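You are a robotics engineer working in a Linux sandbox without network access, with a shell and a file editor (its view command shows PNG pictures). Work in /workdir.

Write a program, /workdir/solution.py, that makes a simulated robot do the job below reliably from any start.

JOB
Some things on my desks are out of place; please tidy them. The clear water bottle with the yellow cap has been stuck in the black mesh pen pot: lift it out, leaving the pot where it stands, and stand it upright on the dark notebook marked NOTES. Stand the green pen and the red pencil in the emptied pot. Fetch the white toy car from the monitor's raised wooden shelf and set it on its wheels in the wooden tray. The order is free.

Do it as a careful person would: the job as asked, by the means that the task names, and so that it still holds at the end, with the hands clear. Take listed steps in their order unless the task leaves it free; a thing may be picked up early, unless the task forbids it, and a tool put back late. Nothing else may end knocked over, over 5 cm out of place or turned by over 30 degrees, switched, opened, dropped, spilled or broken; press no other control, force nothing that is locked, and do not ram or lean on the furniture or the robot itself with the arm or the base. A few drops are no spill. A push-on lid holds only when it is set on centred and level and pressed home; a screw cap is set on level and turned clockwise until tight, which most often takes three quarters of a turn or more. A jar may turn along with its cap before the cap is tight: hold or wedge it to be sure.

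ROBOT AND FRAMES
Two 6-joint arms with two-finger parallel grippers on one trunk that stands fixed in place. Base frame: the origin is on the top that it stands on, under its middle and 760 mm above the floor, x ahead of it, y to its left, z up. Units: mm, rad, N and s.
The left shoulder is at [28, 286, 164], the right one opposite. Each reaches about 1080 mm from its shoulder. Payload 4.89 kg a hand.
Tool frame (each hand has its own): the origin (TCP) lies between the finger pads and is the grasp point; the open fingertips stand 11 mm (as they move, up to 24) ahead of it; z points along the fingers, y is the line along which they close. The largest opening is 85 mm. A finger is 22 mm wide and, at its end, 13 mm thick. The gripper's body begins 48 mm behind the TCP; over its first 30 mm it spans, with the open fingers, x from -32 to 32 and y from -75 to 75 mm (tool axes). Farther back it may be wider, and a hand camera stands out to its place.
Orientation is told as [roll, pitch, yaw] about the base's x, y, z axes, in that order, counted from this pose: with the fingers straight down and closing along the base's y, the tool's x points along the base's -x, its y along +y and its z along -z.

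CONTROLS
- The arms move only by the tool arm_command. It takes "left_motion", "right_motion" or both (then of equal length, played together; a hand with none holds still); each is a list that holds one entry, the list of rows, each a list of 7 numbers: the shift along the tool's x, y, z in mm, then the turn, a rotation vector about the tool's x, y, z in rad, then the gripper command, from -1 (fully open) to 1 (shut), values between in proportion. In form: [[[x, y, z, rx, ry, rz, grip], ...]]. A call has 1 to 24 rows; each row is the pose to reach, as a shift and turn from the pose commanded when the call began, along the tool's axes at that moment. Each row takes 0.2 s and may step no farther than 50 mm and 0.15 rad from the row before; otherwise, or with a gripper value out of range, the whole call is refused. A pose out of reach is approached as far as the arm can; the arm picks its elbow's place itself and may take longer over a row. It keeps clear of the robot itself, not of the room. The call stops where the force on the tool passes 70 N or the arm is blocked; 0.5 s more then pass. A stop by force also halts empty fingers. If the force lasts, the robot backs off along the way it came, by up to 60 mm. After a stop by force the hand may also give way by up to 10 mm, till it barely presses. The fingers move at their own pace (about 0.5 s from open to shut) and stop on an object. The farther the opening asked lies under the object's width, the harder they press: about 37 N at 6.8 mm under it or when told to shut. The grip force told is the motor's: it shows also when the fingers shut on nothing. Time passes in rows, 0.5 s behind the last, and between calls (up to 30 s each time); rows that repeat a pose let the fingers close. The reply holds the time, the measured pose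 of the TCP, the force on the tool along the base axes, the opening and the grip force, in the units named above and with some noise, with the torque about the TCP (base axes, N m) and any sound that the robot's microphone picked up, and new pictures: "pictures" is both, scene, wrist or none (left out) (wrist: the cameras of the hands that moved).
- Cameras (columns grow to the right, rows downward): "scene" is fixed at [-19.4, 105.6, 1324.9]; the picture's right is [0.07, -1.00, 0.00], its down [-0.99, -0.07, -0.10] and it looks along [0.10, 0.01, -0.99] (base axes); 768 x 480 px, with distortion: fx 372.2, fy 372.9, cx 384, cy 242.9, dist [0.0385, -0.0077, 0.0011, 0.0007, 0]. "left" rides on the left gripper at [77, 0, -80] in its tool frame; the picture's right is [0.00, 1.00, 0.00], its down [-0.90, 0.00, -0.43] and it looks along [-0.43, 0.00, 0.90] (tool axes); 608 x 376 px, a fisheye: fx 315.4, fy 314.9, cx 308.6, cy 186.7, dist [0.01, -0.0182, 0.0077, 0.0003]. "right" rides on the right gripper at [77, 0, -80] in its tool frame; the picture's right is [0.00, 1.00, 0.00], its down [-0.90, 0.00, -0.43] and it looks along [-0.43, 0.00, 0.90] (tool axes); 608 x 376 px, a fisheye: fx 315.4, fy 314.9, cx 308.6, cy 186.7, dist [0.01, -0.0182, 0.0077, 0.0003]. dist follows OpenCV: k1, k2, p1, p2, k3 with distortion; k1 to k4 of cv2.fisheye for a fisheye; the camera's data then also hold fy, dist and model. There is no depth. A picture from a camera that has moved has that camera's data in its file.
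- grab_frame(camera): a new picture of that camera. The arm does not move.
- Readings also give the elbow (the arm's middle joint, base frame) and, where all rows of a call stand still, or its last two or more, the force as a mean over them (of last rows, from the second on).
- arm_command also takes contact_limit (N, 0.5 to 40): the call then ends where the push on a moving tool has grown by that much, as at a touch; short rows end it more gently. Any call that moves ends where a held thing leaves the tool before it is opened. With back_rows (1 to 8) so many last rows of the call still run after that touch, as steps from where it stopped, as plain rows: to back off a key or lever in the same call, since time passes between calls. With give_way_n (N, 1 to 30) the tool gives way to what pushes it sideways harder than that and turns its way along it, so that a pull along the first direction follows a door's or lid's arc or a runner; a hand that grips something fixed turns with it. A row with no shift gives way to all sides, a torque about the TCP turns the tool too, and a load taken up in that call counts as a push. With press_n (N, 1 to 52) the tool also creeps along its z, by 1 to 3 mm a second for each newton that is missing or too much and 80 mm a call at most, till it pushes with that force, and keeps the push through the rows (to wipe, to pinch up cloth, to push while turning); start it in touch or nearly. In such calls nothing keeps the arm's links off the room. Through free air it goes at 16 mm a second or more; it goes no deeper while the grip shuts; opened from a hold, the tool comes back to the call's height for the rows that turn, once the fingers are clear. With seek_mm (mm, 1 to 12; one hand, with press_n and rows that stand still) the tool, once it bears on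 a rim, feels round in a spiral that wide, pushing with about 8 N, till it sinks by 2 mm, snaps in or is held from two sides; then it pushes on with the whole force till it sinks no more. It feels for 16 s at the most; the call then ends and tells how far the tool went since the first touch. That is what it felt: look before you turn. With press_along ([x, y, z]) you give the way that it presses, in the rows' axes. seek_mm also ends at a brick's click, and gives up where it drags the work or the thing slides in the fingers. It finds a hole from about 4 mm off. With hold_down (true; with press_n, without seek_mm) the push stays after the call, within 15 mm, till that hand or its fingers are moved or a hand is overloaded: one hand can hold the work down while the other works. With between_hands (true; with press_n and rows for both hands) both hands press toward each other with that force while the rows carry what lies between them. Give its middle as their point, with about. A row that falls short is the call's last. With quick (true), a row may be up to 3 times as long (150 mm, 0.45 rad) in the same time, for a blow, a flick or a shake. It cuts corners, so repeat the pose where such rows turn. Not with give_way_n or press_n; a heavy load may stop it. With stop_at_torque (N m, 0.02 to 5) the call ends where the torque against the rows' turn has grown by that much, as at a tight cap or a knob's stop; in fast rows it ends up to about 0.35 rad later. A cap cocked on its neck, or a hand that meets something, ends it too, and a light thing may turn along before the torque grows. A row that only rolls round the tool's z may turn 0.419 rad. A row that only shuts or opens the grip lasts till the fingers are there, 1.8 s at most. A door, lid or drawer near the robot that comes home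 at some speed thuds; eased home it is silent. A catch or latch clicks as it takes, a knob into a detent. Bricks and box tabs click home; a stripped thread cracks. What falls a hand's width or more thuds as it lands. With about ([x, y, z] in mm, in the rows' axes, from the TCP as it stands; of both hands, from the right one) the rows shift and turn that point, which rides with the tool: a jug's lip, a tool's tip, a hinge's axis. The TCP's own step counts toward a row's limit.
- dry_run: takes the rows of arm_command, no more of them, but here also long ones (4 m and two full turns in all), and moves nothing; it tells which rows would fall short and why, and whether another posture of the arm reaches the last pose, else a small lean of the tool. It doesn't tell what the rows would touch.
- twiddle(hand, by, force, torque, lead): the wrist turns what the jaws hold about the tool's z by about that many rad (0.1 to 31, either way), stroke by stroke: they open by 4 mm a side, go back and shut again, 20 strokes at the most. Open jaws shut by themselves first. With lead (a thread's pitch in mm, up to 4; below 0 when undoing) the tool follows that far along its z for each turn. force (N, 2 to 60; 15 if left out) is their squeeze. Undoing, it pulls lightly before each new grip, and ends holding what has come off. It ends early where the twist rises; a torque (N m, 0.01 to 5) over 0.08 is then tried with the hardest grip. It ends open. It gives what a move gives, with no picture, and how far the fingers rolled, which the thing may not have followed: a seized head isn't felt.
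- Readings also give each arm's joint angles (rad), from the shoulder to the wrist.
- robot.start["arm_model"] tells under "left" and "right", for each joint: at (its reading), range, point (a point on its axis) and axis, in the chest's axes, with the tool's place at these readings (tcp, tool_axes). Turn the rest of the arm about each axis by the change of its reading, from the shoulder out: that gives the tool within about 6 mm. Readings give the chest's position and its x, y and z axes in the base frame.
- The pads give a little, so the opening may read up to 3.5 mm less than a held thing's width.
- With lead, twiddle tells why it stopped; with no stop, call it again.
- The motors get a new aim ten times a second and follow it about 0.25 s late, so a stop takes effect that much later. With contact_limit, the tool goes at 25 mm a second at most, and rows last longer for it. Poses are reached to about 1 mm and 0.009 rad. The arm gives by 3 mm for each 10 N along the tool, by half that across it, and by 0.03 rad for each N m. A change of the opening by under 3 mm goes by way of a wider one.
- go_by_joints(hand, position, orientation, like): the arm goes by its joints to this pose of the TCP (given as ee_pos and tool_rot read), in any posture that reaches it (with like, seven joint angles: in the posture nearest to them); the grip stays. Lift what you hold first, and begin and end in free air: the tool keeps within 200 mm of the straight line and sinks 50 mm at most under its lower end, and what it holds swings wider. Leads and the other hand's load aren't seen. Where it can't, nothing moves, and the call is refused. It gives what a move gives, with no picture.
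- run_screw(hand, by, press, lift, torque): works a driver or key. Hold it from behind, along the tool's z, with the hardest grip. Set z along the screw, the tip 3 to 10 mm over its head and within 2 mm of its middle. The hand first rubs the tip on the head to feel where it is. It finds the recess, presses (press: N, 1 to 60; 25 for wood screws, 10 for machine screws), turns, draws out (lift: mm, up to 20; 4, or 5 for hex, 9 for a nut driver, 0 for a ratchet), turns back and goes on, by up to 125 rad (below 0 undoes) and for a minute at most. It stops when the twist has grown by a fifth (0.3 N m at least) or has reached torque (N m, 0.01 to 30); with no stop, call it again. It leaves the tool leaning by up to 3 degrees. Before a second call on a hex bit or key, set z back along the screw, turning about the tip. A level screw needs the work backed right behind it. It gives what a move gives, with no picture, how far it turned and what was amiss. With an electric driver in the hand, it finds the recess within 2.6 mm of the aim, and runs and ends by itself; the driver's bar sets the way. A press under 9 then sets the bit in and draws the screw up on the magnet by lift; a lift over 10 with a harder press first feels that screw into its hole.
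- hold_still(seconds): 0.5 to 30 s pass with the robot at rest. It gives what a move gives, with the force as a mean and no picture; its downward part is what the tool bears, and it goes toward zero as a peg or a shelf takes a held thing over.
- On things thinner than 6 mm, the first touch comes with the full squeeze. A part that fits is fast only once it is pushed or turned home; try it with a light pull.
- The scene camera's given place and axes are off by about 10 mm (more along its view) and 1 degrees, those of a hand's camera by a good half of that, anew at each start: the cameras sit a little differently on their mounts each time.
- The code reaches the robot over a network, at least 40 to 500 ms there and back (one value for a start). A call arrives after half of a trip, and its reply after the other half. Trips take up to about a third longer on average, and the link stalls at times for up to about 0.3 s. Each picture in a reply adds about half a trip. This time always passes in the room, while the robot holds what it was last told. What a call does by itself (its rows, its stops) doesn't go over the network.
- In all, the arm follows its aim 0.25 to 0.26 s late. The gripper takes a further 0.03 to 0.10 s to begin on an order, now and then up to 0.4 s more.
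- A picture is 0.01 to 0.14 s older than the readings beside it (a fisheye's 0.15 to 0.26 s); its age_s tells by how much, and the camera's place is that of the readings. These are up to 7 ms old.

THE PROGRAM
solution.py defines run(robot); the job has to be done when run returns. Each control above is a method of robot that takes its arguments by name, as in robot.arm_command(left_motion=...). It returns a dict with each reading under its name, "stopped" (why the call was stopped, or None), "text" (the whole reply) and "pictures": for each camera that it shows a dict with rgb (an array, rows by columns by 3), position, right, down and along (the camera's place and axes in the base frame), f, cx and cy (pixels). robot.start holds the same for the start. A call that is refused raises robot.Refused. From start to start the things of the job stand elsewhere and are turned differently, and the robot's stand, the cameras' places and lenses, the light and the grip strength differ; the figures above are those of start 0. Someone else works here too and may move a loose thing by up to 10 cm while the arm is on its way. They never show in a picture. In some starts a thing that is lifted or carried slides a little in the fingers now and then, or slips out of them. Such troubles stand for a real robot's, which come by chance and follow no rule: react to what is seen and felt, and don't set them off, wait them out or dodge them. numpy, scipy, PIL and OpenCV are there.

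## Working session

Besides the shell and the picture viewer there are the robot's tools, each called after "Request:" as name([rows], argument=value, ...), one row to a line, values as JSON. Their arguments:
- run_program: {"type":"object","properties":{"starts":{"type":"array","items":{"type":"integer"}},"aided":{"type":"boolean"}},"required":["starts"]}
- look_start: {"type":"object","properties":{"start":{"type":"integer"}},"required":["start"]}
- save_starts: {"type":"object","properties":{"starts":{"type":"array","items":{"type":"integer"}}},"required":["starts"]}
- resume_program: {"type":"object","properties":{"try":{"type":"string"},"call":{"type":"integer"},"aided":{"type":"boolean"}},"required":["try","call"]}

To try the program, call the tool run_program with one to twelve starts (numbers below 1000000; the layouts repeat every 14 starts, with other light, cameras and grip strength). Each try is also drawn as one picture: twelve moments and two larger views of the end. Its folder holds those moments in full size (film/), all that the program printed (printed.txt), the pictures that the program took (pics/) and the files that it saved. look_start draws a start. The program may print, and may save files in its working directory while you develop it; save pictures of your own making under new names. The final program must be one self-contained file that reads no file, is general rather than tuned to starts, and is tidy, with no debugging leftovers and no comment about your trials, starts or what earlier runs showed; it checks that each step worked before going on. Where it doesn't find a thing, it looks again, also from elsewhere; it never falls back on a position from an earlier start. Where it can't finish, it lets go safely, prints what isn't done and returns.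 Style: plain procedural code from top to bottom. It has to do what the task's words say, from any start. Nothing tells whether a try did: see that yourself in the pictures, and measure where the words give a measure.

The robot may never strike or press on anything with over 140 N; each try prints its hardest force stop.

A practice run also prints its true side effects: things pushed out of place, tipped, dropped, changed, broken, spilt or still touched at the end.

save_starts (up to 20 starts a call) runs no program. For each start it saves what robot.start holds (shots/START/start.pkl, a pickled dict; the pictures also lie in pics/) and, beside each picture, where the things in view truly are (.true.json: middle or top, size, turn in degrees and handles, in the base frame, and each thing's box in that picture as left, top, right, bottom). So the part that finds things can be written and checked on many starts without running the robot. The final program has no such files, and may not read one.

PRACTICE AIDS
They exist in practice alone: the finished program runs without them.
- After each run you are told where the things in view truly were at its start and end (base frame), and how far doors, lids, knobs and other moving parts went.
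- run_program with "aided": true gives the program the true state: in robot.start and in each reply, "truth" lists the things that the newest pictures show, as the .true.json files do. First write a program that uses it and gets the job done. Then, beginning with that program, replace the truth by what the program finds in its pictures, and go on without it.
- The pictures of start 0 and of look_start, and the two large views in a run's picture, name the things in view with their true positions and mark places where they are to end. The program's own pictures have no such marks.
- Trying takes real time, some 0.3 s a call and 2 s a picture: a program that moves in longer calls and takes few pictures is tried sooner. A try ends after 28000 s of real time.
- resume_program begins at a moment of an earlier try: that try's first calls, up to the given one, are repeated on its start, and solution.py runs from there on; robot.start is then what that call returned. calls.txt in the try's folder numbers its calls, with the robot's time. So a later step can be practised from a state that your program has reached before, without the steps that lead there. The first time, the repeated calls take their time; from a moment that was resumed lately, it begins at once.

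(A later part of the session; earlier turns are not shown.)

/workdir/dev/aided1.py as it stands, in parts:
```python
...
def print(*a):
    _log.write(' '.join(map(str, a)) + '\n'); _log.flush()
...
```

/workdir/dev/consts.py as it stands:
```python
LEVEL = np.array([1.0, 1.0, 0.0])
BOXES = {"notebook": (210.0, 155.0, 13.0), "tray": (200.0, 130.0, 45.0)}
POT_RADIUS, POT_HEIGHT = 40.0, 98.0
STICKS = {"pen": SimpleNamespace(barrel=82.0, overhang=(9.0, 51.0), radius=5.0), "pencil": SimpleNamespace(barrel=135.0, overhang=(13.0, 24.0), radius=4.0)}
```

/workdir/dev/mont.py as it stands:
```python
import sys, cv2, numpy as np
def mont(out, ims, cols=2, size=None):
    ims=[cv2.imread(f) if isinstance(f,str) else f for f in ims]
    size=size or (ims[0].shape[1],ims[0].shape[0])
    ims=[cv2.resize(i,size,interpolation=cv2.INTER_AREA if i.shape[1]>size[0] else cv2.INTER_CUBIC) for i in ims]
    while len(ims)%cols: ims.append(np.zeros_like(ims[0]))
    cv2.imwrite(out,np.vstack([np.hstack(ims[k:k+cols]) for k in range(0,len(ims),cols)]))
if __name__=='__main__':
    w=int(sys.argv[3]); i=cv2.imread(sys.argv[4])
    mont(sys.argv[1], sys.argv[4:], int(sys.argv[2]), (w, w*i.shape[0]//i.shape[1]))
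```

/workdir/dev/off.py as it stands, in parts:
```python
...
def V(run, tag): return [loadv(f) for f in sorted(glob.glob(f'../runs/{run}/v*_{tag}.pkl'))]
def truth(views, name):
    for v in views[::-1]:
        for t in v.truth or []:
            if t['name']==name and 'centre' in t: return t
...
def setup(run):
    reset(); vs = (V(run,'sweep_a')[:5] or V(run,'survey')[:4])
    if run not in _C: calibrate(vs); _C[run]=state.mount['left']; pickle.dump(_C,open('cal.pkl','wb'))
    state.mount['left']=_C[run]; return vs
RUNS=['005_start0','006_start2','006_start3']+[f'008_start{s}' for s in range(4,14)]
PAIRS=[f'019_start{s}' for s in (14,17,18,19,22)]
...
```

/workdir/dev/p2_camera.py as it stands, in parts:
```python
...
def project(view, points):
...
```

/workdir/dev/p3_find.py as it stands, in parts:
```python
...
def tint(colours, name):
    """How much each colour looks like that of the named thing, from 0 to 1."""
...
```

```bash
cd /workdir/dev; cat p2_camera.py; cat p3_find.py
```

```text
# ---------------------------------------------------------------- the hand cameras

def camera(view, mount=None):
    """Place and axes (right, down, along) of a view's camera, corrected for how it sits on the hand."""
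    mount = state.mount[view.hand] if mount is None else mount
    axes = np.array([view.right, view.down, view.along])
    return view.position + mount[3:] @ axes, Rotation.from_rotvec(mount[:3]).as_matrix() @ axes


def rays(view, pixels, mount=None):
    lens = np.array([[view.f, 0, view.cx], [0, view.fy, view.cy], [0, 0, 1]])
    plain = cv2.fisheye.undistortPoints(np.array(pixels, float).reshape(-1, 1, 2), lens, np.array(view.dist))[:, 0]
    directions = np.column_stack([plain, np.ones(len(plain))]) @ camera(view, mount)[1]
    return directions / np.linalg.norm(directions, axis=1, keepdims=True)


def on_level(view, pixels, z, mount=None):
    """Where the rays through these pixels meet the level z."""
    place, directions = camera(view, mount)[0], rays(view, pixels, mount)
    return place + directions * ((z - place[2]) / np.minimum(directions[:, 2], -0.05))[:, None]


def project(view, points):
    place, axes = camera(view)
    x, y, z = np.moveaxis((points - place) @ axes.T, -1, 0)
    radius = np.hypot(x, y) + 1e-9
    angle = np.arctan2(radius, z)
    scale = angle * np.polyval([*view.dist[::-1], 1.0], np.minimum(angle, 1.3)**2) / radius
    return np.stack([view.cx + view.f * x * scale, view.cy + view.fy * y * scale], -1).astype(np.float32)


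def unhidden(view):
    """Mask of the pixels that the gripper does not cover."""
    mask = np.full(view.rgb.shape[:2], 255, np.uint8)
    origin, axes = view.tool
    inner, tip = view.gap / 2, tip_length(view.gap)
    for half, ys, zs in ((12, (inner, inner + 14), (tip - 42, tip)), (15, (inner - 2, inner + 30), (tip - 60, tip - 32)),
                         (18, (50, 70), (-65, -30))):
        for side in (1, -1):
            corners = np.array([[x, side * y, z] for x in (-half, half) for y in ys for z in zs]) @ axes.T + origin
            cv2.fillConvexPoly(mask, cv2.convexHull(project(view, corners).astype(np.int32)), 0)
    return cv2.erode(mask, np.ones((13, 13), np.uint8))


def sample(view, points):
    """Colours that the view shows at a grid of points; NaN where it does not see them."""
    pixels = project(view, points)
    colours = cv2.remap(view.rgb.astype(np.float32), pixels, None, cv2.INTER_LINEAR)
    colours[cv2.remap(unhidden(view), pixels, None, cv2.INTER_LINEAR) < 255] = np.nan
    return colours


def grid(centre, yaw, along, across):
    """Level grid of points round the centre: columns run along yaw, rows across it."""
    return centre + along[None, :, None] * flat(yaw) + across[:, None, None] * flat(yaw + 90)


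def crossing(sights):
    """The point nearest to some lines of sight (place, direction), and by how far the worst one misses it."""
    across = [np.eye(3) - np.outer(direction, direction) for _, direction in sights]
    point = np.linalg.lstsq(sum(across), sum(m @ place for m, (place, _) in zip(across, sights)), rcond=None)[0]
    return point, max(np.linalg.norm(m @ (point - place)) for m, (place, _) in zip(across, sights))


def calibrate(views):
    """Find how the camera sits on the hand: the desk's grain must fall on the same spots in all views."""
    sift = cv2.SIFT_create(1500, contrastThreshold=0.015)
    features = [sift.detectAndCompute(cv2.cvtColor(view.rgb, cv2.COLOR_RGB2GRAY), unhidden(view)) for view in views]
    matched = []
    for (a, (keys_a, codes_a)), (b, (keys_b, codes_b)) in combinations(zip(views, features), 2):
        pairs = np.array([[keys_a[best.queryIdx].pt, keys_b[best.trainIdx].pt]
                          for best, second in cv2.BFMatcher().knnMatch(codes_a, codes_b, k=2)
                          if best.distance < 0.8 * second.distance]).reshape(-1, 2, 2)
        if len(pairs):
            matched.append((a, b, pairs))

    def misfit(mount):
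        return np.concatenate([on_level(a, pairs[:, 0], 0, mount) - on_level(b, pairs[:, 1], 0, mount)
                               for a, b, pairs in matched])[:, :2]

    mount = np.zeros(6)
    spread = np.array([0.01] * 3 + [5.0] * 3)
    for limit in (30.0, 8.0, 3.0):
        near = np.linalg.norm(misfit(mount), axis=1) < limit
        mount = least_squares(lambda m: np.append(misfit(m)[near], m / spread), mount, x_scale=spread,
                              loss="cauchy", f_scale=limit / 4).x
    if near.sum() >= 40:
        state.mount[views[0].hand] = mount
    state.cal = near.sum(), np.median(np.linalg.norm(misfit(mount), axis=1)[near])


def depth_points(first, second):
    """Points in space from two views that were taken side by side."""
    (place, axes), other = camera(first), camera(second)[0]
    side, apart = unit(other - place), np.linalg.norm(other - place)
    ahead = unit(axes[2] - (axes[2] @ side) * side)
    pitch, most = 1 / 300, 96
    across, down = np.meshgrid(np.arange(-290 - most, 290) * pitch, np.arange(-210, 210) * pitch)
    directions = (np.sin(across)[..., None] * side + np.cos(across)[..., None]
                  * (np.cos(down)[..., None] * ahead + np.sin(down)[..., None] * np.cross(ahead, side)))
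    colours = [sample(view, camera(view)[0] + 100 * directions) for view in (first, second)]
    matcher = cv2.StereoSGBM_create(0, most, 5, P1=400, P2=4000, disp12MaxDiff=1, uniquenessRatio=15,
                                    speckleWindowSize=150, speckleRange=1, mode=cv2.STEREO_SGBM_MODE_HH)
    shift = matcher.compute(*[np.nan_to_num(c).astype(np.uint8) for c in colours]) / 16.0
    seen = cv2.erode(np.isfinite(colours[0] + colours[1]).all(-1).astype(np.uint8), np.ones((9, 25), np.uint8)) > 0
    grey = cv2.GaussianBlur(np.nan_to_num(colours[0]).mean(-1), (0, 0), 1.0)
    sure = seen & (shift > 6) & (cv2.blur(np.abs(cv2.Sobel(grey, -1, 1, 0)), (5, 5)) > 8)
    angle = shift[sure] * pitch
    return place + directions[sure] * (apart * np.cos(across[sure] - angle) / np.sin(angle))[:, None]


# ---------------------------------------------------------------- finding things in the pictures

def tint(colours, name):
    """How much each colour looks like that of the named thing, from 0 to 1."""
    red, green, blue = np.moveaxis(colours / (colours.sum(-1, keepdims=True) + 20.0), -1, 0)
    value = {"pen": lambda: (green - np.maximum(red, blue)) / 0.08,
             "pencil": lambda: (red - 2 * green + blue) / 0.25,
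             "cap": lambda: (np.minimum(red, green) - blue) / 0.3 - 4 * np.maximum(green - red, 0),
             "tray": lambda: 1.4 - np.hypot(red - green - 0.1, green - blue - 0.11) / 0.05,
             "notebook": lambda: 1.6 - np.hypot(red - blue - 0.02, 2 * green - red - blue) / 0.05}[name]()
    return np.clip(value, 0.0, 1.0)


def top_view(views, centre, half, pitch, yaw=0.0):
    """Square picture of the level through the centre, merged from the views; what lies on that level comes out sharp."""
    steps = np.arange(-round(half / pitch), round(half / pitch) + 1) * pitch
    layers = np.sort([sample(view, grid(centre, yaw, steps, steps)) for view in views], axis=0)
    count = np.isfinite(layers).sum(0, keepdims=True)
    return sum(np.take_along_axis(layers, np.maximum(middle, 0), 0)[0] for middle in ((count - 1) // 2, count // 2)) / 2


def best_match(picture, centre, half, pitch, rate):
    """Score, place and yaw at which a top view, turned every way, is rated highest within half of its centre."""
    picture, middle, best = np.nan_to_num(picture).astype(np.float32), len(picture) // 2, (-1.0, centre, 0.0)
    near = cv2.circle(np.zeros(picture.shape[:2], np.uint8), (middle, middle), int(half / pitch), 1, -1)
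    for yaw in np.arange(0.0, 180.0, 3.0):
        turned = cv2.warpAffine(picture, cv2.getRotationMatrix2D((middle, middle), yaw, 1), near.shape)
        _, score, _, (column, row) = cv2.minMaxLoc(rate(turned), near)
        if score > best[0]:
            best = score, centre + pitch * ((column - middle) * flat(yaw) + (row - middle) * flat(yaw + 90)), yaw
    return best


def find_box(views, name, around, half):
    """The notebook or the tray: four straight edges of the right size round a patch of the right colour."""
    pitch, (length, width, height) = 3.0, BOXES[name]
    long, short = int(length / pitch) | 1, int(width / pitch) | 1

    def rate(turned):
        seen, sides = (turned[..., 3] > 0.99).astype(np.float32), []
        for axis, size, apart in ((0, (long, 1), short // 2), (1, (1, short), long // 2)):
            both = np.roll(seen, 1, axis) * np.roll(seen, -1, axis)
            step = np.clip(np.roll(turned[..., :2], 1, axis) - np.roll(turned[..., :2], -1, axis), -1, 1)
            edge = np.maximum(*(np.abs(cv2.blur(step[..., i] * both, size)) for i in (0, 1)))
            edge = cv2.dilate(edge / np.maximum(cv2.blur(both, size), 0.5), np.ones((3, 3), np.uint8))
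            sides += [np.roll(edge, apart, axis), np.roll(edge, -apart, axis)]
        colour = cv2.blur(turned[..., 2], (long, short)) / np.maximum(cv2.blur(seen, (long, short)), 0.5)
        return (np.min(sides, 0) + np.mean(sides, 0)) / 2 * colour

    centre = around * LEVEL + height * UP
    colours = top_view(views, centre, half + 135, pitch)
    total = colours.sum(-1) + 20
    layers = [np.log(total) / 0.2, (colours[..., 0] - colours[..., 2]) / total / 0.025,
              tint(colours, name) * np.clip((720 - total) / 120, 0, 1), np.isfinite(total)]
    state.dbg_layers = np.dstack(layers)
    score, middle, yaw = best_match(np.dstack(layers), centre, half, pitch, rate)
    state.dbg = score; state.dbg_rate = rate
    return SimpleNamespace(middle=middle, yaw=yaw) if score > 0.3 else None


def find_pot(views, around, half):
    """The middle of the pot's rim, as a dark ring that all views agree on."""
    centre, pitch = around * LEVEL + POT_HEIGHT * UP, 1.5
    steps = np.arange(-34, 35) * pitch
    radius, angle = np.hypot(*np.meshgrid(steps, steps)), np.arctan2(*np.meshgrid(steps, steps))
    rim, outside = np.abs(radius - POT_RADIUS + 1) < 1.6, np.abs(radius - POT_RADIUS - 5) < 2.5
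    sectors = []
    for view in views:
        light = np.log(top_view([view], centre, half + 55, pitch).mean(-1) + 12)
        seen = np.isfinite(light).astype(np.float32)
        contrasts = []
        for start in np.arange(-4, 4) * np.pi / 4:
            part = (angle >= start) & (angle < start + np.pi / 4)
            kernel = (outside & part) / (outside & part).sum() - (rim & part) / (rim & part).sum()
            whole = cv2.filter2D(seen, -1, np.abs(kernel), borderType=cv2.BORDER_CONSTANT) > 1.99
            contrasts.append(whole * np.clip(cv2.filter2D(np.nan_to_num(light), -1, kernel), -0.3, 0.5))
        sectors.append(np.mean(contrasts, 0))
    _, score, _, (column, row) = cv2.minMaxLoc(np.mean(sectors, 0))
    state.dbg = score
    middle = (len(sectors[0]) - 1) / 2
    return centre + pitch * np.array([column - middle, row - middle, 0]) if score > 0.2 else None


def coloured_run(view, name, middle, yaw):
    """Both ends of the coloured barrel of a pen or pencil near a guessed line, as they fall on its level."""
    along, across = np.arange(-140.0, 141.0), np.arange(-16.0, 17.0)
    for _ in range(2):
        colour = tint(sample(view, grid(middle, yaw, along, across)), name)
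        hidden = np.isnan(colour[16])
        colour = np.nan_to_num(colour)
        ridge = np.maximum(colour[9:24] - np.maximum(np.median(colour[:8], 0), np.median(colour[25:], 0)), 0)
        strength = cv2.blur(ridge, (3, 5)).max(0)
        on = cv2.morphologyEx((strength > 0.45 * np.median(strength[110:171])).astype(np.uint8)[None], cv2.MORPH_CLOSE,
                              np.ones((1, 11), np.uint8))
        labels = cv2.connectedComponents(on)[1][0]
        run = np.flatnonzero(labels == labels[140])
        if not labels[140] or len(run) < 30:
            return None
        rows, columns = np.meshgrid(across[9:24], along[run], indexing="ij")
        slope, offset = np.polyfit(columns.ravel(), rows.ravel(), 1, w=ridge[:, run].ravel() + 1e-6)
        ends = np.array([middle + s * flat(yaw) + (offset + slope * s) * flat(yaw + 90) for s in along[run[[0, -1]]]])
        middle, yaw = ends.mean(0), bearing(ends[1] - ends[0])
    return None if hidden[max(run[0] - 5, 0):run[-1] + 6].any() else ends


def stick_in(view, name, around, half):
    """Ends of the coloured barrel of a pen or pencil in one view, as they fall on the level of the given point."""
    pitch, barrel = 2.0, STICKS[name].barrel

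    def rate(turned):
        line = cv2.blur(turned, (1, 3))
        ridge = np.clip(line - np.maximum(np.roll(line, 6, 0), np.roll(line, -6, 0)), 0, 0.6) / 0.6
        return cv2.blur(ridge, (int(0.9 * barrel / pitch) | 1, 1))

    score, middle, yaw = best_match(tint(top_view([view], around, half + 80, pitch), name), around, half, pitch, rate)
    state.dbg = score
    return coloured_run(view, name, middle, yaw) if score > 0.4 else None


def sight(view, point):
    place = camera(view)[0]
    return place, unit(point - place)


def find_stick(views, name, around, half):
    """Both ends of a lying pen or pencil, from the views that agree on where its whole barrel is."""
    stick = STICKS[name]
    seen = [(view, stick_in(view, name, around * LEVEL + stick.radius * UP, half)) for view in views]
    seen = [(view, ends) for view, ends in seen if ends is not None]
    best = []
    for group in (group for size in (2, 3) for group in combinations(seen, size)):
        way = group[0][1][1] - group[0][1][0]
        lines = [[sight(view, end) for end in (ends if (ends[1] - ends[0]) @ way > 0 else ends[::-1])] for view, ends in group]
        (first, miss), (last, other_miss) = crossing([line[0] for line in lines]), crossing([line[1] for line in lines])
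        misfit = max(miss, other_miss) + 0.3 * abs(np.linalg.norm(last - first) - stick.barrel)
        parallax = max(np.linalg.norm(a[0][1] - b[0][1]) for a, b in combinations(lines, 2))
        if misfit < 4 and parallax > 0.2 and -12 < min(first[2], last[2]) and max(first[2], last[2]) < 125:
            best.append((misfit - 2 * len(group) - 2 * parallax, np.array([first, last]), lines, [view for view, _ in group]))
    if not best:
        return None
    _, ends, lines, views = min(best, key=lambda entry: entry[0])
    state.dbg = ends[:, 2].copy(), len(views)
    if ends[:, 2].mean() < stick.radius + 7:
        ends = np.mean([[place + way * (stick.radius - place[2]) / way[2] for place, way in line] for line in lines], 0)
    way, (short, long) = unit(ends[1] - ends[0]), stick.overhang
    contrasts = []
    for end, out in ((ends[0], -way), (ends[1], way)):
        points = end + np.linspace(short + 3, long - 3, 12)[None, :, None] * out
        points = points + np.array([-10, -1, 1, 10])[:, None, None] * unit(np.cross(way, UP))
        light = np.log(np.array([sample(view, points) for view in views]) + 15)
        contrasts.append(np.abs(np.nan_to_num(light[:, 1] + light[:, 2] - light[:, 0] - light[:, 3]).mean(1)).sum())
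    state.dbg += (np.round(contrasts, 1),)
    first, last = (long, short) if contrasts[0] > contrasts[1] else (short, long)
    return np.array([ends[0] - first * way, ends[1] + last * way])


def stands_in_pot(views, name, pot):
    """Whether the views show the barrel at one and the same spot inside the pot, well above its floor."""
    steps = np.arange(-40.0, 41.0)
    inside = np.hypot(*np.meshgrid(steps, steps)) < POT_RADIUS
    levels = []
    for z in (45, 55, 65, 75, 85, 95):
        colour = [np.nan_to_num(tint(sample(view, grid(pot * LEVEL + z * UP, 0, steps, steps)), name), nan=1.0) for view in views]
        levels.append(np.min([cv2.blur(layer, (3, 3)) for layer in colour], 0)[inside].max())
    state.dbg = np.round(levels, 2)
    return np.sort(levels)[-2] > 0.55


def find_blob(views, masks, measure):
    """The patch that most views show at one spot in space. measure() rates its outline there or rejects it with None."""
    patches = []
    for view in views:
        visible = unhidden(view)
        border = cv2.erode(visible, np.ones((3, 3), np.uint8), borderValue=0) == 0
        for mask in masks(view):
            for outline in cv2.findContours(mask * visible, cv2.RETR_EXTERNAL, cv2.CHAIN_APPROX_NONE)[0]:
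                hull = cv2.convexHull(outline)
                moments = cv2.moments(hull)
                if moments["m00"] > 120 and not border[outline[:, 0, 1], outline[:, 0, 0]].any():
                    direction = rays(view, [moments["m10"] / moments["m00"], moments["m01"] / moments["m00"]])[0]
                    patches.append(SimpleNamespace(view=view, hull=hull[:, 0], sight=(camera(view)[0], direction)))
    spots = []
    for a, b in combinations(patches, 2):
        normal, apart = np.cross(a.sight[1], b.sight[1]), a.sight[0] - b.sight[0]
        if a.view is not b.view and np.linalg.norm(normal) > 0.04 and abs(apart @ unit(normal)) < 5:
            point = crossing([a.sight, b.sight])[0]
            if -25 < point[2] < a.sight[0][2] - 60 and measure(a, point) is not None and measure(b, point) is not None:
                spots.append((point, a, b))
    groups = [{id(patch.view): patch for other, *pair in spots if np.linalg.norm(other - point) < 20 for patch in pair}
              for point, _, _ in spots]
    state.dbg = [(s[0].round(), len(g)) for s, g in zip(spots, groups)]
    if not groups:
        return None, []
    group = list(max(groups, key=len).values())
    return crossing([patch.sight for patch in group])[0], group


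def find_cap(views):
    """The middle of the bottle's cap."""
    def masks(view):
        yellow = tint(cv2.GaussianBlur(view.rgb, (0, 0), 1.0).astype(float), "cap") > 0.55
        return [cv2.morphologyEx(yellow.astype(np.uint8), cv2.MORPH_OPEN, np.ones((3, 3), np.uint8))]

    def measure(patch, point):
        spread = rays(patch.view, patch.hull) - patch.sight[1]
        radii = np.linalg.norm(spread, axis=1) * np.linalg.norm(point - patch.sight[0])
        return radii.mean() if 11 < radii.min() and 14.5 < radii.max() < 20 and point[2] > 22 else None

    return find_blob(views, masks, measure)[0]


def car_outline(patch, point):
    """Middle, yaw and share of dark spots of a white patch with the size of the car, or None for any other patch."""
    corners = on_level(patch.view, patch.hull, point[2])[:, :2]
    middle, size, yaw = cv2.minAreaRect(corners.astype(np.float32))
    (length, width), yaw = (size, yaw) if size[0] > size[1] else (size[::-1], yaw + 90)
    if not (66 < length < 85 and 17 < width < 42):
        return None
    middle = np.array([*middle, point[2]])
    light = sample(patch.view, grid(middle, yaw, np.arange(-32.0, 33.0), np.arange(-width / 2 + 2, width / 2 - 1))).min(-1)
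    dark = light < 0.55 * np.nanpercentile(light, 80)
    return SimpleNamespace(middle=middle, yaw=yaw, dark=dark) if 0.04 < dark.mean() < 0.55 else None


def find_car(views):
    """The white car: its middle, the yaw of its long side, and whether it stands on its wheels."""
    def masks(view):
        colours = cv2.GaussianBlur(view.rgb, (0, 0), 0.7).astype(float)
        light, grey = colours.min(-1), colours.min(-1) > 0.78 * colours.max(-1)
        return [cv2.morphologyEx((grey & (light > limit)).astype(np.uint8), cv2.MORPH_CLOSE, np.ones((7, 7), np.uint8))
                for limit in (230, 195, 160, 125)]

    point, patches = find_blob(views, masks, car_outline)
    outlines = [car_outline(patch, point) for patch in sorted(patches, key=lambda patch: patch.sight[1][2])]
    car = next((outline for outline in outlines if outline), None)
    return car
```

```bash
cd /workdir/dev; cat off.py devhooks.py aided1.py exp4.py vs.py
```

```text
import glob, os, sys, pickle, time, cv2, numpy as np
from types import SimpleNamespace
from mont import mont
for p in ('p1_motion.py','consts.py','p2_camera.py','p3_find.py'):
    if os.path.exists(p): exec(compile(open(p).read(), p, 'exec'))
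def loadv(f):
    v=pickle.load(open(f,'rb')); v['rgb']=cv2.imdecode(v['rgb'],1); v['file']=f
    v['position']=np.array(v['position'],float)
    return SimpleNamespace(**v)
def V(run, tag): return [loadv(f) for f in sorted(glob.glob(f'../runs/{run}/v*_{tag}.pkl'))]
def truth(views, name):
    for v in views[::-1]:
        for t in v.truth or []:
            if t['name']==name and 'centre' in t: return t
def reset(): state.mount={'left':np.zeros(6),'right':np.zeros(6)}
_C = pickle.load(open('cal.pkl','rb')) if os.path.exists('cal.pkl') else {}
def setup(run):
    reset(); vs = (V(run,'sweep_a')[:5] or V(run,'survey')[:4])
    if run not in _C: calibrate(vs); _C[run]=state.mount['left']; pickle.dump(_C,open('cal.pkl','wb'))
    state.mount['left']=_C[run]; return vs
RUNS=['005_start0','006_start2','006_start3']+[f'008_start{s}' for s in range(4,14)]
PAIRS=[f'019_start{s}' for s in (14,17,18,19,22)]
reset()

import pickle as _pickle
_count = [0]
def dev_save(view, tag, truth):
    d = dict(view); d['rgb'] = cv2.imencode('.png', view['rgb'])[1]; d['tag'] = tag; d['truth'] = truth
    _count[0] += 1
    _pickle.dump(d, open('v%03d_%s.pkl' % (_count[0], tag), 'wb'))

KNOWN = {}
def look(hand, tag):
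    r = call("grab_frame", camera=hand)
    v = dict(r["pictures"][hand]); v['hand'] = hand
    if hand != 'scene': v['tool'] = tool_frame(hand); v['gap'] = gap(hand)
    dev_save(v, tag, r.get('truth'))
    for t in r.get('truth') or []:
        if 'centre' in t and t['name'] in ('water bottle','notebook','pen','pencil','pen pot','toy coupe','wooden tray','lid'):
            old = KNOWN.get(t['name'])
            if old and np.linalg.norm(np.subtract(old['centre'], t['centre'])) > 2 and not (hand != 'scene' and gap(hand) > 2 and state.opening[hand] == 0 and np.linalg.norm(tool_frame(hand)[0]-t['centre']) < 130):
                print('   moved', tag, round(state.reading['time_s'],1), t['name'], old['centre'], '->', t['centre'], t['yaw'], t.get('tilt'))
            KNOWN[t['name']] = t
        if t['name'] == 'pen pot' and 'top' in t and 'pen pot' not in KNOWN:
            KNOWN['pen pot'] = dict(centre=[t['top'][0], t['top'][1], 49])
    return v
def at(name): return np.array(KNOWN[name]['centre'], float)
_log = open('log.txt', 'w')
def print(*a):
    _log.write(' '.join(map(str, a)) + '\n'); _log.flush()
def say(*a): print(round(state.reading['time_s'],1), *a)
def status(hand): return state.reading[hand+'_ee_pos'], gap(hand), state.reading[hand+'_force'], state.reading[hand+'_finger_force'], state.reading['stopped']

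def survey(hand):
    s = SIDE[hand]
    for x, y, z, yaw, lean in [(450, 120, 400, -10, -25), (430, -110, 400, -70, -22), (230, -60, 400, -150, -12), (260, 90, 400, -90, -20)]:
        travel(hand, make_pose([x, s*y, z], s*yaw, lean)); look(hand, 'survey')

def do_bottle(hand='left'):
    cap = at('lid') + 7*UP
    yaw = heading(hand, make_pose(cap, 0, 0)) - 20*SIDE[hand]
    travel(hand, make_pose(cap + 110*UP, yaw, -15)); look(hand, 'cap'); cap = at('lid') + 7*UP
    set_opening(hand, 60)
    go(hand, [make_pose(cap + 45*UP, yaw, 0)]); look(hand, 'cap2'); cap = at('lid') + 7*UP
    go(hand, [make_pose(cap + 45*UP, yaw, 0)])
    st = move(hand, [make_pose(cap + 4*UP, yaw, 0)], 5, contact_limit=5); look(hand, 'cap_at')
    if st or np.linalg.norm(at('lid') + 7*UP - cap) > 3:
        print('   retry', st); go(hand, [make_pose(cap + 150*UP, yaw, 0)]); look(hand, 'cap'); return do_bottle()
    set_opening(hand, 0); say('bottle grasp', status(hand))
    go(hand, [make_pose(cap + 20*UP, yaw, 0)], 8); call('hold_still', seconds=0.6); say('bottle lifted', status(hand))
    go(hand, [make_pose(cap + 115*UP, yaw, 0)], 15); say('bottle up', status(hand)); look(hand, 'held'); print('     in hand bottle', (at('water bottle')-pose_now(hand)[:3]).round(1), KNOWN['water bottle']['tilt'])
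    nb = at('notebook')*[1,1,0]
    go(hand, [make_pose(nb + (cap[2]+115)*UP, yaw, 0)], 20); look(hand, 'held2'); say('bottle over', status(hand))
    nb = at('notebook')*[1,1,0]
    go(hand, [make_pose(nb + (cap[2]+115)*UP, yaw, 0), make_pose(nb + (cap[2]+30)*UP, yaw, 0)], 20); look(hand, 'held3'); print('     in hand bottle', (at('water bottle')-pose_now(hand)[:3]).round(1), KNOWN['water bottle']['tilt'])
    move(hand, [make_pose(nb + (cap[2]-5)*UP, yaw, 0)], 3, contact_limit=4); say('bottle down', status(hand))
    set_opening(hand, 70)
    go(hand, [shifted(pose_now(hand), 110*UP)], 20); look(hand, 'placed')

def spheres(hand, pose):
    pts = arm_points(hand, pose)
    if pts is None: return None
    A = tool_axes(pose)
    loc = np.array([[0,55,-55,22],[0,-55,-55,22],[0,0,-85,42],[0,0,-130,42],[0,0,-180,42],[0,0,-242,58],[82,0,-88,22]], float)
    out = [np.c_[loc[:,:3]@A.T + pose[:3], loc[:,3]]]
    for a, b in [(2,3),(3,4),(4,5)]:
        out.append(np.c_[np.linspace(pts[a], pts[b], 5), np.full(5, 55.0)])
    return np.vstack(out)
def clearance(hand, poses, cyl):
    worst = 1e9
    for p in subdivide(poses, 50, 20):
        s = spheres(hand, p)
        if s is None: return -999
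        for x, y, r, top in cyl:
            d = np.hypot(np.maximum(np.hypot(s[:,0]-x, s[:,1]-y)-r, 0), np.maximum(s[:,2]-top, 0)) - s[:,3]
            worst = min(worst, d.min())
    return worst

def plan_stick(name, length, hands, used):
    c = at(name); d = flat(KNOWN[name]['yaw']); pot = at('pen pot'); b = at('water bottle')
    cyl = [(b[0], b[1], 33, 230), (pot[0]+200, pot[1]-270, 62, 272), (pot[0]-120, pot[1]-315, 60, 52)]
    opts = []
    for hand in hands:
        for e in (1, -1):
            for gl in (-35, -25, -15):
                pinch = c + e*d*(length/2 - 35)
                g = make_pose([0,0,0], bearing(e*d), gl); A = tool_axes(g)
                p = pinch*[1,1,0] - (A[:,2]*24 + A[:,0]*-11)*[1,1,0] + UP*(tip_drop(10, gl) + 0.3)
                g = unwound(hand, make_pose(p, g[3], gl))
                foot = A.T @ (c - e*d*length/2 - p)
                c1 = clearance(hand, [shifted(g, 270*UP), g], cyl)
                if c1 < 0: continue
                for yaw in range(-180, 180, 30):
                    if used is not None and abs(wrap(yaw-used)) < 55: continue
                    q = make_pose([0,0,0], yaw, gl + 76); B = tool_axes(q)
                    side = 0 if used is None else -8*flat(used)
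                    q = unwound(hand, make_pose(pot*[1,1,0] - 6*flat(yaw) + side + 4*UP - B@foot, yaw, q[4]))
                    over = shifted(q, 125*UP - 10*flat(yaw))
                    way = route(hand, g, over, 270)
                    c2 = clearance(hand, [g]+way+[q], cyl)
                    if c2 < 0: continue
                    cost = -min(c1, c2, 60) + 0.1*abs(q[3]-g[3]) + 0.5*(gl+35) + 0.1*abs(q[3]-heading(hand,q)) + (15 if hand != state.active else 0)
                    opts.append((cost, hand, g, way, q, foot, c1, c2))
    opts.sort(key=lambda o: o[0]); say(name, len(opts), 'options')
    return opts

def do_stick(name, length, used):
    for hand in (state.active, 'right' if state.active == 'left' else 'left'):
        if hand != state.active:
            park(state.active); state.active = hand; survey(hand)
        set_opening(hand, 36)
        bad = set(); plan = None
        for o in plan_stick(name, length, [hand], used):
            _, hand, g, way, q, foot, c1, c2 = o
            if tuple(g) in bad: continue
            first = route(hand, pose_now(hand), shifted(g, 200*UP), 330) + [g]
            if not can_follow(hand, first): bad.add(tuple(g)); print('  no', g.round(), state.dry_text[:170]); continue
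            if can_follow(hand, first + way + [q]): plan = o; break
            print('  no2', q.round(), state.dry_text[:170])
        if plan: break
    else: raise Trouble('no plan')
    say(name, 'plan', hand, g.round(), q.round(), round(c1), round(c2))
    c0 = at(name)
    travel(hand, shifted(g, 200*UP), 330); look(hand, name+'_high')
    go(hand, [shifted(g, 50*UP)]); look(hand, name+'_low')
    if np.linalg.norm(at(name)-c0) > 3:
        go(hand, [shifted(g, 300*UP)]); return do_stick(name, length, used)
    go(hand, [shifted(g, 12*UP)], 20)
    st = move(hand, [g], 4, contact_limit=4); look(hand, name+'_at')
    if st or np.linalg.norm(at(name)-c0) > 3:
        print('   retry', st); go(hand, [shifted(g, 300*UP)]); look(hand, name+'_again'); return do_stick(name, length, used)
    set_opening(hand, 0); say(name, 'grasp', status(hand))
    go(hand, [shifted(g, 30*UP)], 10); look(hand, name+'_lift'); say(name, 'lift', status(hand))
    if gap(hand) < 3:
        set_opening(hand, 36); go(hand, [shifted(g, 300*UP)]); look(hand, name+'_again'); return do_stick(name, length, used)
    def inhand():
        t = KNOWN[name]; o, A = tool_frame(hand)
        print('     in hand', (A.T@(at(name)-o)).round(1), t['tilt'], t['yaw'], t['foot_top_z'])
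    inhand()
    p0 = at('pen pot')
    try: go(hand, way, 30)
    except Trouble as e:
        say('TROUBLE', e, status(hand), state.reading['text'][-300:]); look(hand, name+'_lost'); set_opening(hand, 36); survey(hand); print(KNOWN[name]); return do_stick(name, length, used)
    look(hand, name+'_over'); say(name, 'over', status(hand)); inhand()
    q = shifted(q, at('pen pot')-p0)
    go(hand, [shifted(q, 125*UP - 10*flat(q[3])), shifted(q, 15*UP)], 15); look(hand, name+'_in'); inhand()
    move(hand, [shifted(q, -6*UP)], 3, contact_limit=2.5); say(name, 'down', status(hand), q.round(1))
    set_opening(hand, 30)
    p = pose_now(hand); back = shifted(p, -60*tool_axes(p)[:,2])
    go(hand, [back, shifted(back, 100*UP)], 20); look(hand, name+'_placed')
    travel(hand, make_pose(at('pen pot')*[1,1,0] + 330*UP, q[3], -20), 330); look(hand, name+'_placed2')
    print('   ', KNOWN[name])
    return q[3]

def do_car(hand='left'):
    if state.active != hand: park(state.active); state.active = hand
    set_opening(hand, 85)
    travel(hand, make_pose([60, 790, 400], 90, 10)); look(hand, 'shelf')
    go(hand, [make_pose([-120, 780, 400], 90, 10)]); look(hand, 'shelf')
    go(hand, [make_pose([-50, 770, 290], 90, 30)]); look(hand, 'shelf')
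    c = at('toy coupe'); yaw = wrap(KNOWN['toy coupe']['yaw'] + 90, 90)
    if abs(yaw-90) > 90: yaw = wrap(yaw+180, 90)
    yaw = wrap(yaw+180, heading(hand, pose_now(hand))); lean = -38
    go(hand, [make_pose([c[0], 740, 330], 90, 0), make_pose([c[0], 740, 330], yaw, -10), make_pose([c[0], 800, 260], yaw, lean)]); look(hand, 'car_far')
    for k in range(2):
        c = at('toy coupe'); yaw = wrap(KNOWN['toy coupe']['yaw'] - 90, yaw)
        g = make_pose([0,0,0], yaw, lean); A = tool_axes(g)
        g = make_pose(c*[1,1,0] + UP*(159 + tip_drop(72, lean) + 0.5), yaw, lean)
        pre = shifted(g, 8*UP + 45*flat(yaw))
        go(hand, [shifted(pre, 60*flat(yaw)), pre] if k == 0 else [pre], 25); look(hand, 'car_near')
    say('car pre', status(hand), g.round(1))
    st = move(hand, [shifted(g, 6*UP + 5*flat(yaw)), g], 4, contact_limit=4); look(hand, 'car_at')
    if st or np.linalg.norm(at('toy coupe')-c) > 3:
        print('   retry', st); go(hand, [shifted(g, 8*UP), shifted(g, 8*UP + 190*flat(yaw))], 25); return do_car()
    set_opening(hand, 0); say('car grasp', status(hand))
    go(hand, [shifted(g, 8*UP)], 4); look(hand, 'car_lift')
    def inhand():
        t = KNOWN['toy coupe']; o, A = tool_frame(hand)
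        print('     in hand', (A.T@(at('toy coupe')-o)).round(1), t['tilt'], t['yaw'], t['foot_top_z'], gap(hand))
    inhand(); off = A.T @ (c - g[:3])
    go(hand, [shifted(g, 8*UP + 150*flat(yaw))], 25); look(hand, 'car_out'); inhand()
    tr = at('wooden tray')
    qy = wrap(KNOWN['wooden tray']['yaw'] + 90, heading(hand, make_pose(tr, 0, 0)))
    best = None
    for y in (qy, qy+180):
        q = unwound(hand, make_pose(tr*[1,1,0] + UP*(g[2]-159+6), y, lean))
        if arm_points(hand, q) is not None and (best is None or abs(q[3]-heading(hand,q)) < abs(best[3]-heading(hand,best))): best = q
    q = best
    way = route(hand, pose_now(hand), shifted(q, 150*UP), 260)
    go(hand, way, 30); look(hand, 'tray'); inhand()
    q = shifted(q, at('wooden tray')-tr - 15*flat(q[3]) - (tool_axes(q)@off)*[1,1,0])
    go(hand, [shifted(q, 100*UP), shifted(q, 12*UP)], 20); look(hand, 'tray2'); inhand()
    move(hand, [shifted(q, -6*UP)], 3, contact_limit=3); say('car down', status(hand), q.round(1))
    go(hand, [shifted(pose_now(hand), 0.7*UP)])
    set_opening(hand, 85)
    go(hand, [shifted(q, 30*UP), shifted(q, 200*UP)], 20); look(hand, 'car_placed')
    print('   ', KNOWN['toy coupe'])


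def guard(f, *a):
    try: return f(*a)
    except Trouble as e:
        h = state.active
        say('TROUBLE', f.__name__, e, status(h), 'thud' in state.reading['text']); look(h, 'trouble'); look('scene', 'trouble')
        p = pose_now(h)
        if p[1] > 700: move(h, [make_pose([p[0], min(p[1], 790), p[2]], p[3], p[4])]); p = pose_now(h)
        move(h, [make_pose([p[0], p[1], 400], p[3], p[4])]); set_opening(h, 85); look(h, 'trouble2')
        if p[1] < 500: survey(h)
        print({k: (v['centre'], v.get('yaw'), v.get('tilt')) for k, v in KNOWN.items()})
def run(robot):
    state.robot, state.reading, state.opening, state.active = robot, robot.start, {"left": 85.0, "right": 85.0}, 'left'
    for hand in SIDE:
        p = pose_now(hand); go(hand, [make_pose([p[0], p[1], 420], p[3], p[4])])
    park('right')
    survey('left')
    guard(do_bottle)
    pot = at('pen pot')*[1,1,0]
    travel('left', make_pose(pot + 310*UP, pose_now('left')[3], -20), 330); look('left', 'pot')
    go('left', [make_pose(pot + 310*UP + 70*flat(120), pose_now('left')[3], -10)]); look('left', 'pot')
    used = guard(do_stick, 'pen', 142, None)
    guard(do_stick, 'pencil', 172, used)
    guard(do_car)
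    travel('left', make_pose([450, 120, 400], -10, -25)); look('left', 'end'); travel('left', make_pose([430, -110, 400], -70, -22)); look('left', 'end')
def pair(hand, tag):
    p = pose_now(hand)
    look(hand, tag+'_0'); call('hold_still', seconds=0.5); look(hand, tag+'_a')
    go(hand, [shifted(p, 30*flat(p[3]+90))]); call('hold_still', seconds=0.5); look(hand, tag+'_b')
def run(robot):
    hand='left'
    state.robot, state.reading, state.opening, state.active = robot, robot.start, {"left": 85.0, "right": 85.0}, 'left'
    for h in SIDE:
        p = pose_now(h); go(h, [make_pose([p[0], p[1], 420], p[3], p[4])])
    park('right')
    base = arm_base(hand)*[1,1,0]
    for a, r, dy, lean in [(-25, 470, 0, -20), (-52, 640, -20, -20), (-72, 520, -70, -15), (-50, 380, 40, -10), (-50, 380, -30, 5), (75, 330, 10, 15), (110, 330, -20, 15)]:
        travel(hand, make_pose(base + r*flat(a) + 400*UP, a+dy, lean)); pair(hand, 'sweep')
    c = at('toy coupe')
    go(hand, [make_pose([c[0], 740, 330], 90, 0), make_pose([c[0], 740, 330], 274, -10), make_pose([c[0], c[1]-170, 300], 274, -55)]); pair(hand, 'car_far')
    go(hand, [make_pose([c[0], c[1]-90, 200], 274, -45)]); pair(hand, 'car_near')
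    go(hand, [make_pose([c[0], 740, 330], 274, -10)])
    for name, z in (('lid', 330), ('notebook', 300), ('wooden tray', 300)):
        travel(hand, make_pose(at(name)*[1,1,0] + z*UP, -45, -20)); pair(hand, name.split()[-1])
import sys, glob, pickle, cv2
from mont import mont
def load(f):
    v=pickle.load(open(f,'rb')); v['rgb']=cv2.imdecode(v['rgb'],1); v['file']=f; return v
if __name__=='__main__':
    # vs.py cols width globs...
    fs=[f for g in sys.argv[3:] for f in sorted(glob.glob('../runs/'+g+'*.pkl'))]
    ims=[]
    for f in fs:
        i=load(f)['rgb'][...,::-1].copy(); cv2.putText(i,f[8:-4],(5,18),0,0.6,(0,255,255),2); ims.append(i)
    w=int(sys.argv[2]); mont('v.png',ims,int(sys.argv[1]),(w,w*376//608))
```

```bash
cd /workdir/dev; python3 vs.py 3 608 '019_start14/v*_a'; ls ../runs; ls ../runs/019_start14 | head -60
```

```text
003_start0
004_start2
005_start0
006_start2
006_start3
006_start4
006_start5
007_start3
008_start10
008_start11
008_start12
008_start13
008_start4
008_start5
008_start6
008_start7
008_start8
008_start9
009_start5
010_start8
011_start13
012_start5
013_start13
014_start8
015_start6
016_start13
017_start13
018_start13
019_start14
019_start17
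019_start18
019_start19
019_start22
calls.txt
film
film.png
log.txt
pics
printed.txt
solution.py
v001_sweep_0.pkl
v002_sweep_a.pkl
v003_sweep_b.pkl
v004_sweep_0.pkl
v005_sweep_a.pkl
v006_sweep_b.pkl
v007_sweep_0.pkl
v008_sweep_a.pkl
v009_sweep_b.pkl
v010_sweep_0.pkl
v011_sweep_a.pkl
v012_sweep_b.pkl
v013_sweep_0.pkl
v014_sweep_a.pkl
v015_sweep_b.pkl
v016_sweep_0.pkl
v017_sweep_a.pkl
v018_sweep_b.pkl
v019_sweep_0.pkl
v020_sweep_a.pkl
v021_sweep_b.pkl
v022_car_far_0.pkl
v023_car_far_a.pkl
v024_car_far_b.pkl
v025_car_near_0.pkl
v026_car_near_a.pkl
v027_car_near_b.pkl
v028_lid_0.pkl
v029_lid_a.pkl
v030_lid_b.pkl
```

View /workdir/dev/v.png

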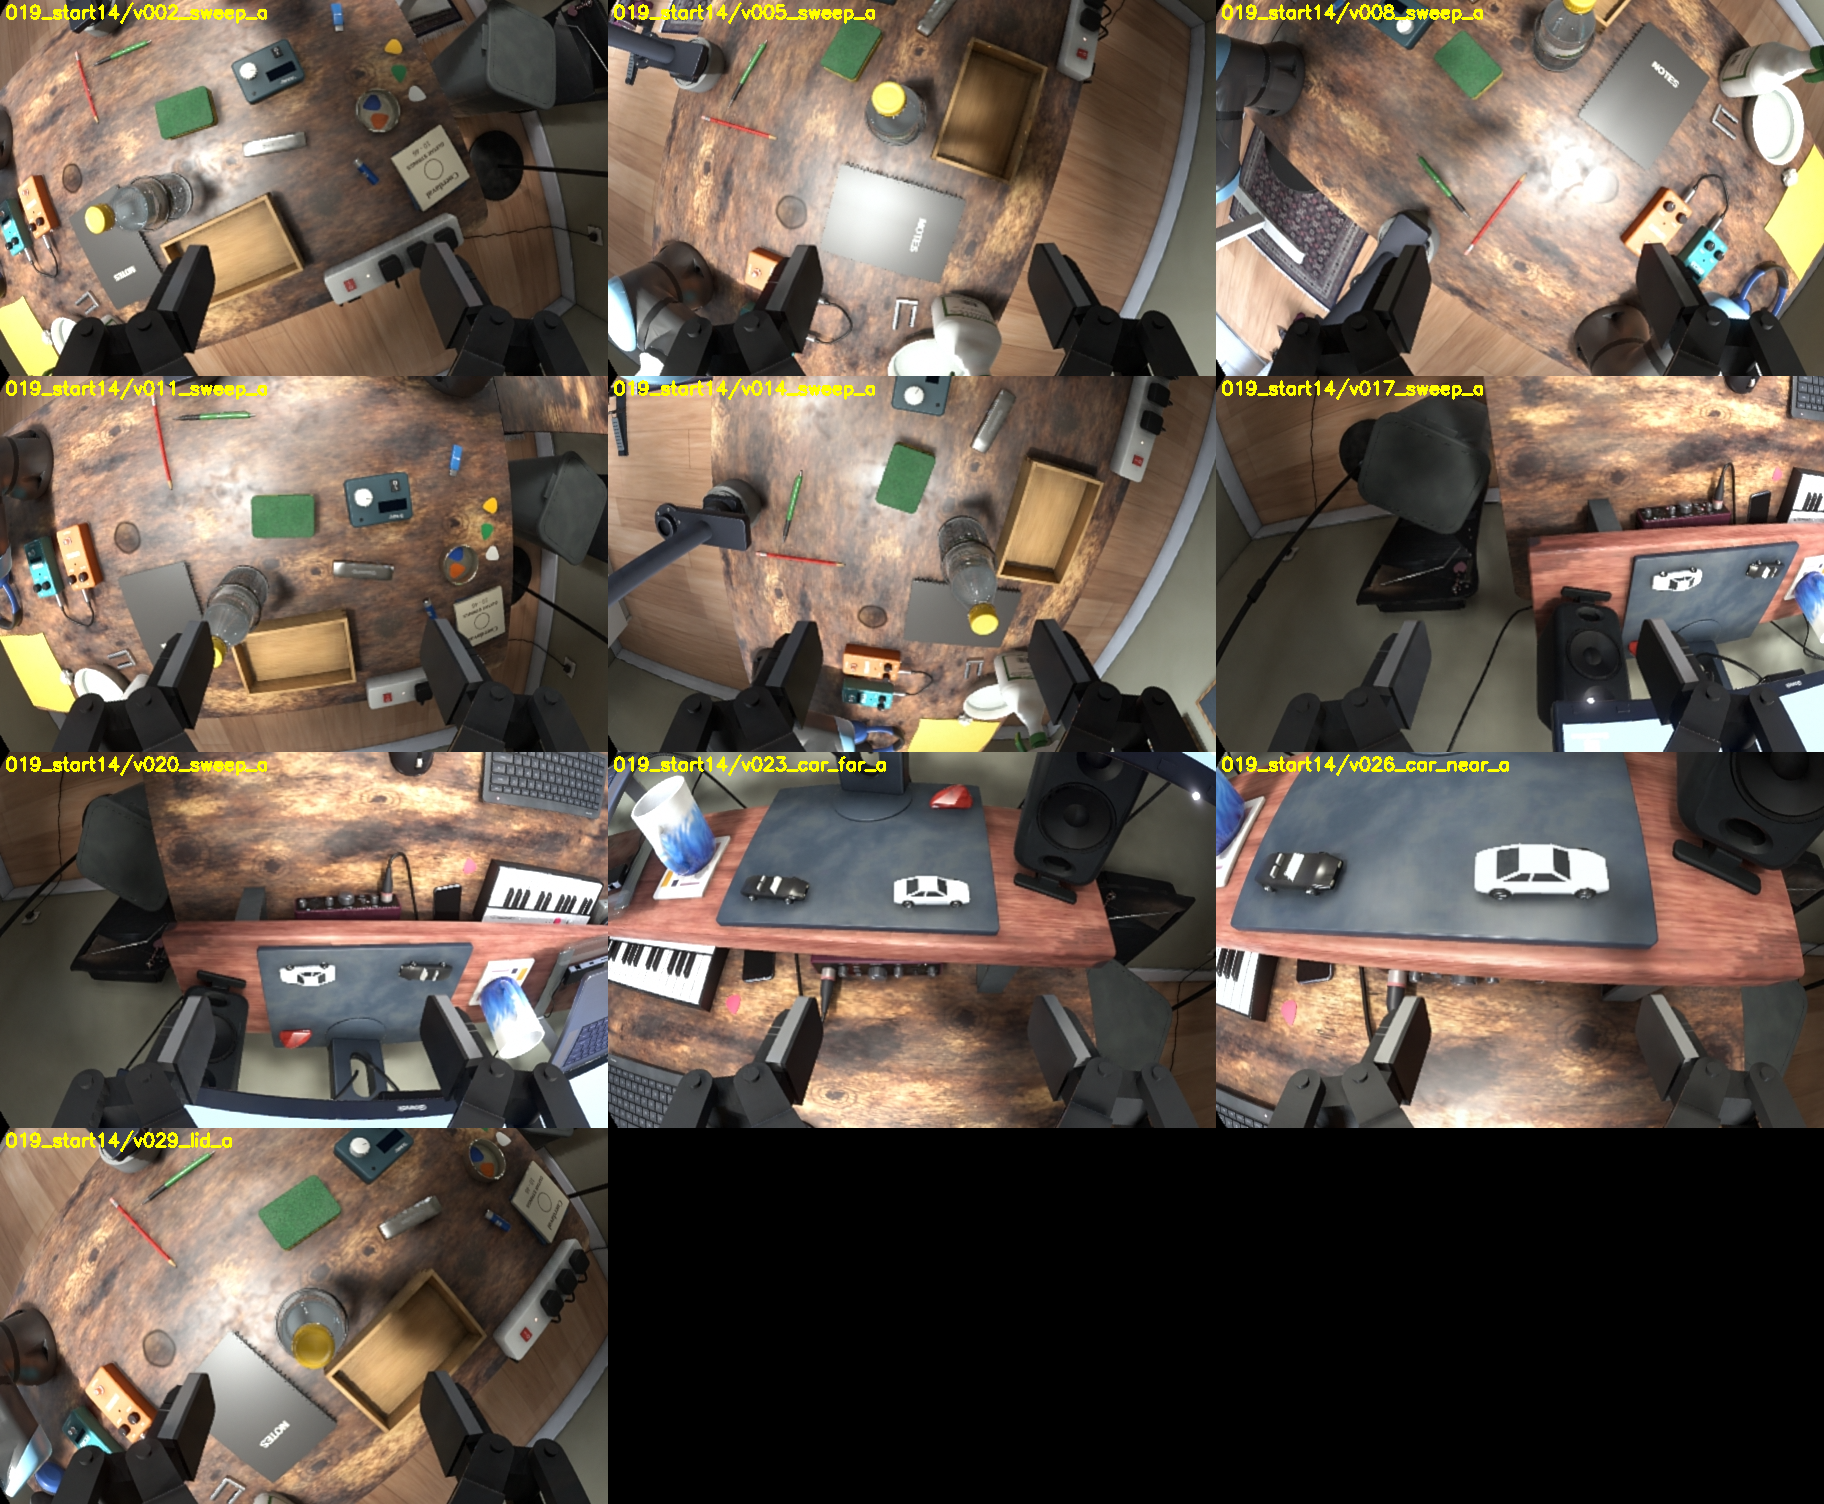

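View /workdir/start0/pics/000_scene.png

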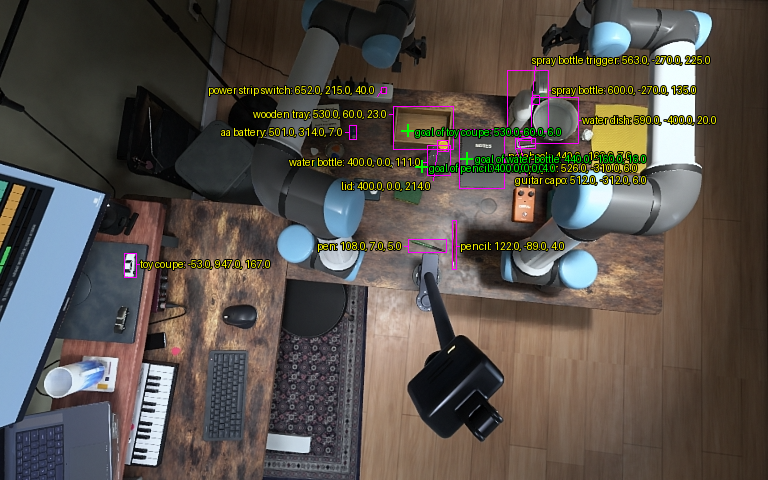

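```bash
cd /workdir/dev; cat > t_cap.py <<'E'
from off import *
ims=[]
for run in RUNS+PAIRS:
    vs=setup(run)
    t=truth(vs,'lid'); c=np.array(t['centre'],float)
    out=[]
    for v in vs+V(run,'cap')[:1]+V(run,'cap2')[:1]+V(run,'lid_a'):
        p=project(v,c[None])[0]
        if not(20<p[0]<588 and 20<p[1]<356): continue
        x,y=p.astype(int)
        col=np.median(v.rgb[y-3:y+4,x-3:x+4].reshape(-1,3),0)
        out.append(f"{col.astype(int)}{tint(col.astype(float),'cap'):.1f}")
        crop=cv2.getRectSubPix(v.rgb,(90,90),(float(p[0]),float(p[1])))
        m=tint(cv2.GaussianBlur(crop,(0,0),1).astype(float),'cap')>0.55
        crop=crop.copy(); cs=cv2.findContours(m.astype(np.uint8),0,1)[0]; cv2.drawContours(crop,cs,-1,(255,0,255),1); crop[44:46,44:46]=(0,0,255)
        ims.append(crop[...,::-1])
    print(run,c,' '.join(out))
mont('v.png',ims,16,(110,110))
E
python3 t_cap.py
```

```text
005_start0 [400.   0. 214.] [255 255 255]0.0 [242 199  62]0.9 [33 29 27]0.1 [251 211 110]0.6 [140 105  24]0.9
006_start2 [400.   0. 214.] [242 241 241]0.0 [222 176  48]0.9 [35 32 32]0.0 [252 218 125]0.5 [123  93  21]0.9
006_start3 [400.   0. 214.] [255 255 240]0.1 [240 193  52]0.9 [29 27 27]0.0 [230 188  90]0.6 [171 132  40]0.8
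008_start4 [350.  50. 214.] [255 255 254]0.0 [249 218  75]0.8 [239 213 100]0.7 [216 178  83]0.6 [178 141  41]0.9
008_start5 [350.   0. 214.] [212 214 211]0.0 [233 223 107]0.7 [236 227 110]0.7 [230 221 118]0.6 [228 217 146]0.4 [202 165  61]0.8
008_start6 [400.   0. 214.] [237 230 206]0.1 [213 163  38]1.0 [25 23 21]0.1 [235 194 101]0.6 [144 106  23]0.9
008_start7 [400.   0. 214.] [255 255 251]0.0 [224 178  46]0.9 [27 26 26]0.0 [253 221 127]0.5 [143 111  29]0.9
008_start8 [350.   0. 214.] [228 231 212]0.1 [255 240 109]0.7 [244 229 106]0.7 [229 218 111]0.6 [233 218 145]0.4 [214 190  80]0.7
008_start9 [400.   0. 214.] [243 237 227]0.0 [255 214  55]1.0 [35 30 28]0.1 [250 217 113]0.6 [197 152  39]0.9
008_start10 [400.   0. 214.] [255 255 245]0.0 [255 216  61]0.9 [38 35 33]0.1 [245 225 127]0.5 [149 113  28]0.9
008_start11 [400.   0. 214.] [207 204 199]0.0 [218 177  51]0.9 [28 25 23]0.1 [230 211 136]0.4 [95 72 15]0.9
008_start12 [350.  50. 214.] [255 255 252]0.0 [245 219  82]0.8 [255 238 114]0.7 [241 210 111]0.6 [162 125  34]0.9
008_start13 [400.   0. 214.] [255 255 247]0.0 [255 216  62]0.9 [46 44 42]0.0 [254 227 135]0.5 [152 112  31]0.9
019_start14 [400.   0. 214.] [255 255 165]0.4 [255 255 142]0.6 [38 30 24]0.2 [254 250 126]0.6 [139 110  29]0.9
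019_start17 [400.   0. 214.] [252 236 127]0.6 [243 226 111]0.6 [254 238 102]0.7 [255 241 104]0.7 [139 106  25]0.9
019_start18 [350.  50. 214.] [246 223 124]0.5 [255 241  98]0.8 [244 217  98]0.7 [255 255 127]0.6 [145 108  26]0.9
019_start19 [350.   0. 214.] [255 255 153]0.5 [245 234 128]0.6 [255 248 129]0.6 [252 239 132]0.6 [255 249 138]0.6 [132  98  28]0.8
019_start22 [350.   0. 214.] [255 250 160]0.4 [255 255 164]0.4 [253 247 144]0.5 [255 255 166]0.4 [255 255 164]0.4 [155 118  36]0.8
```

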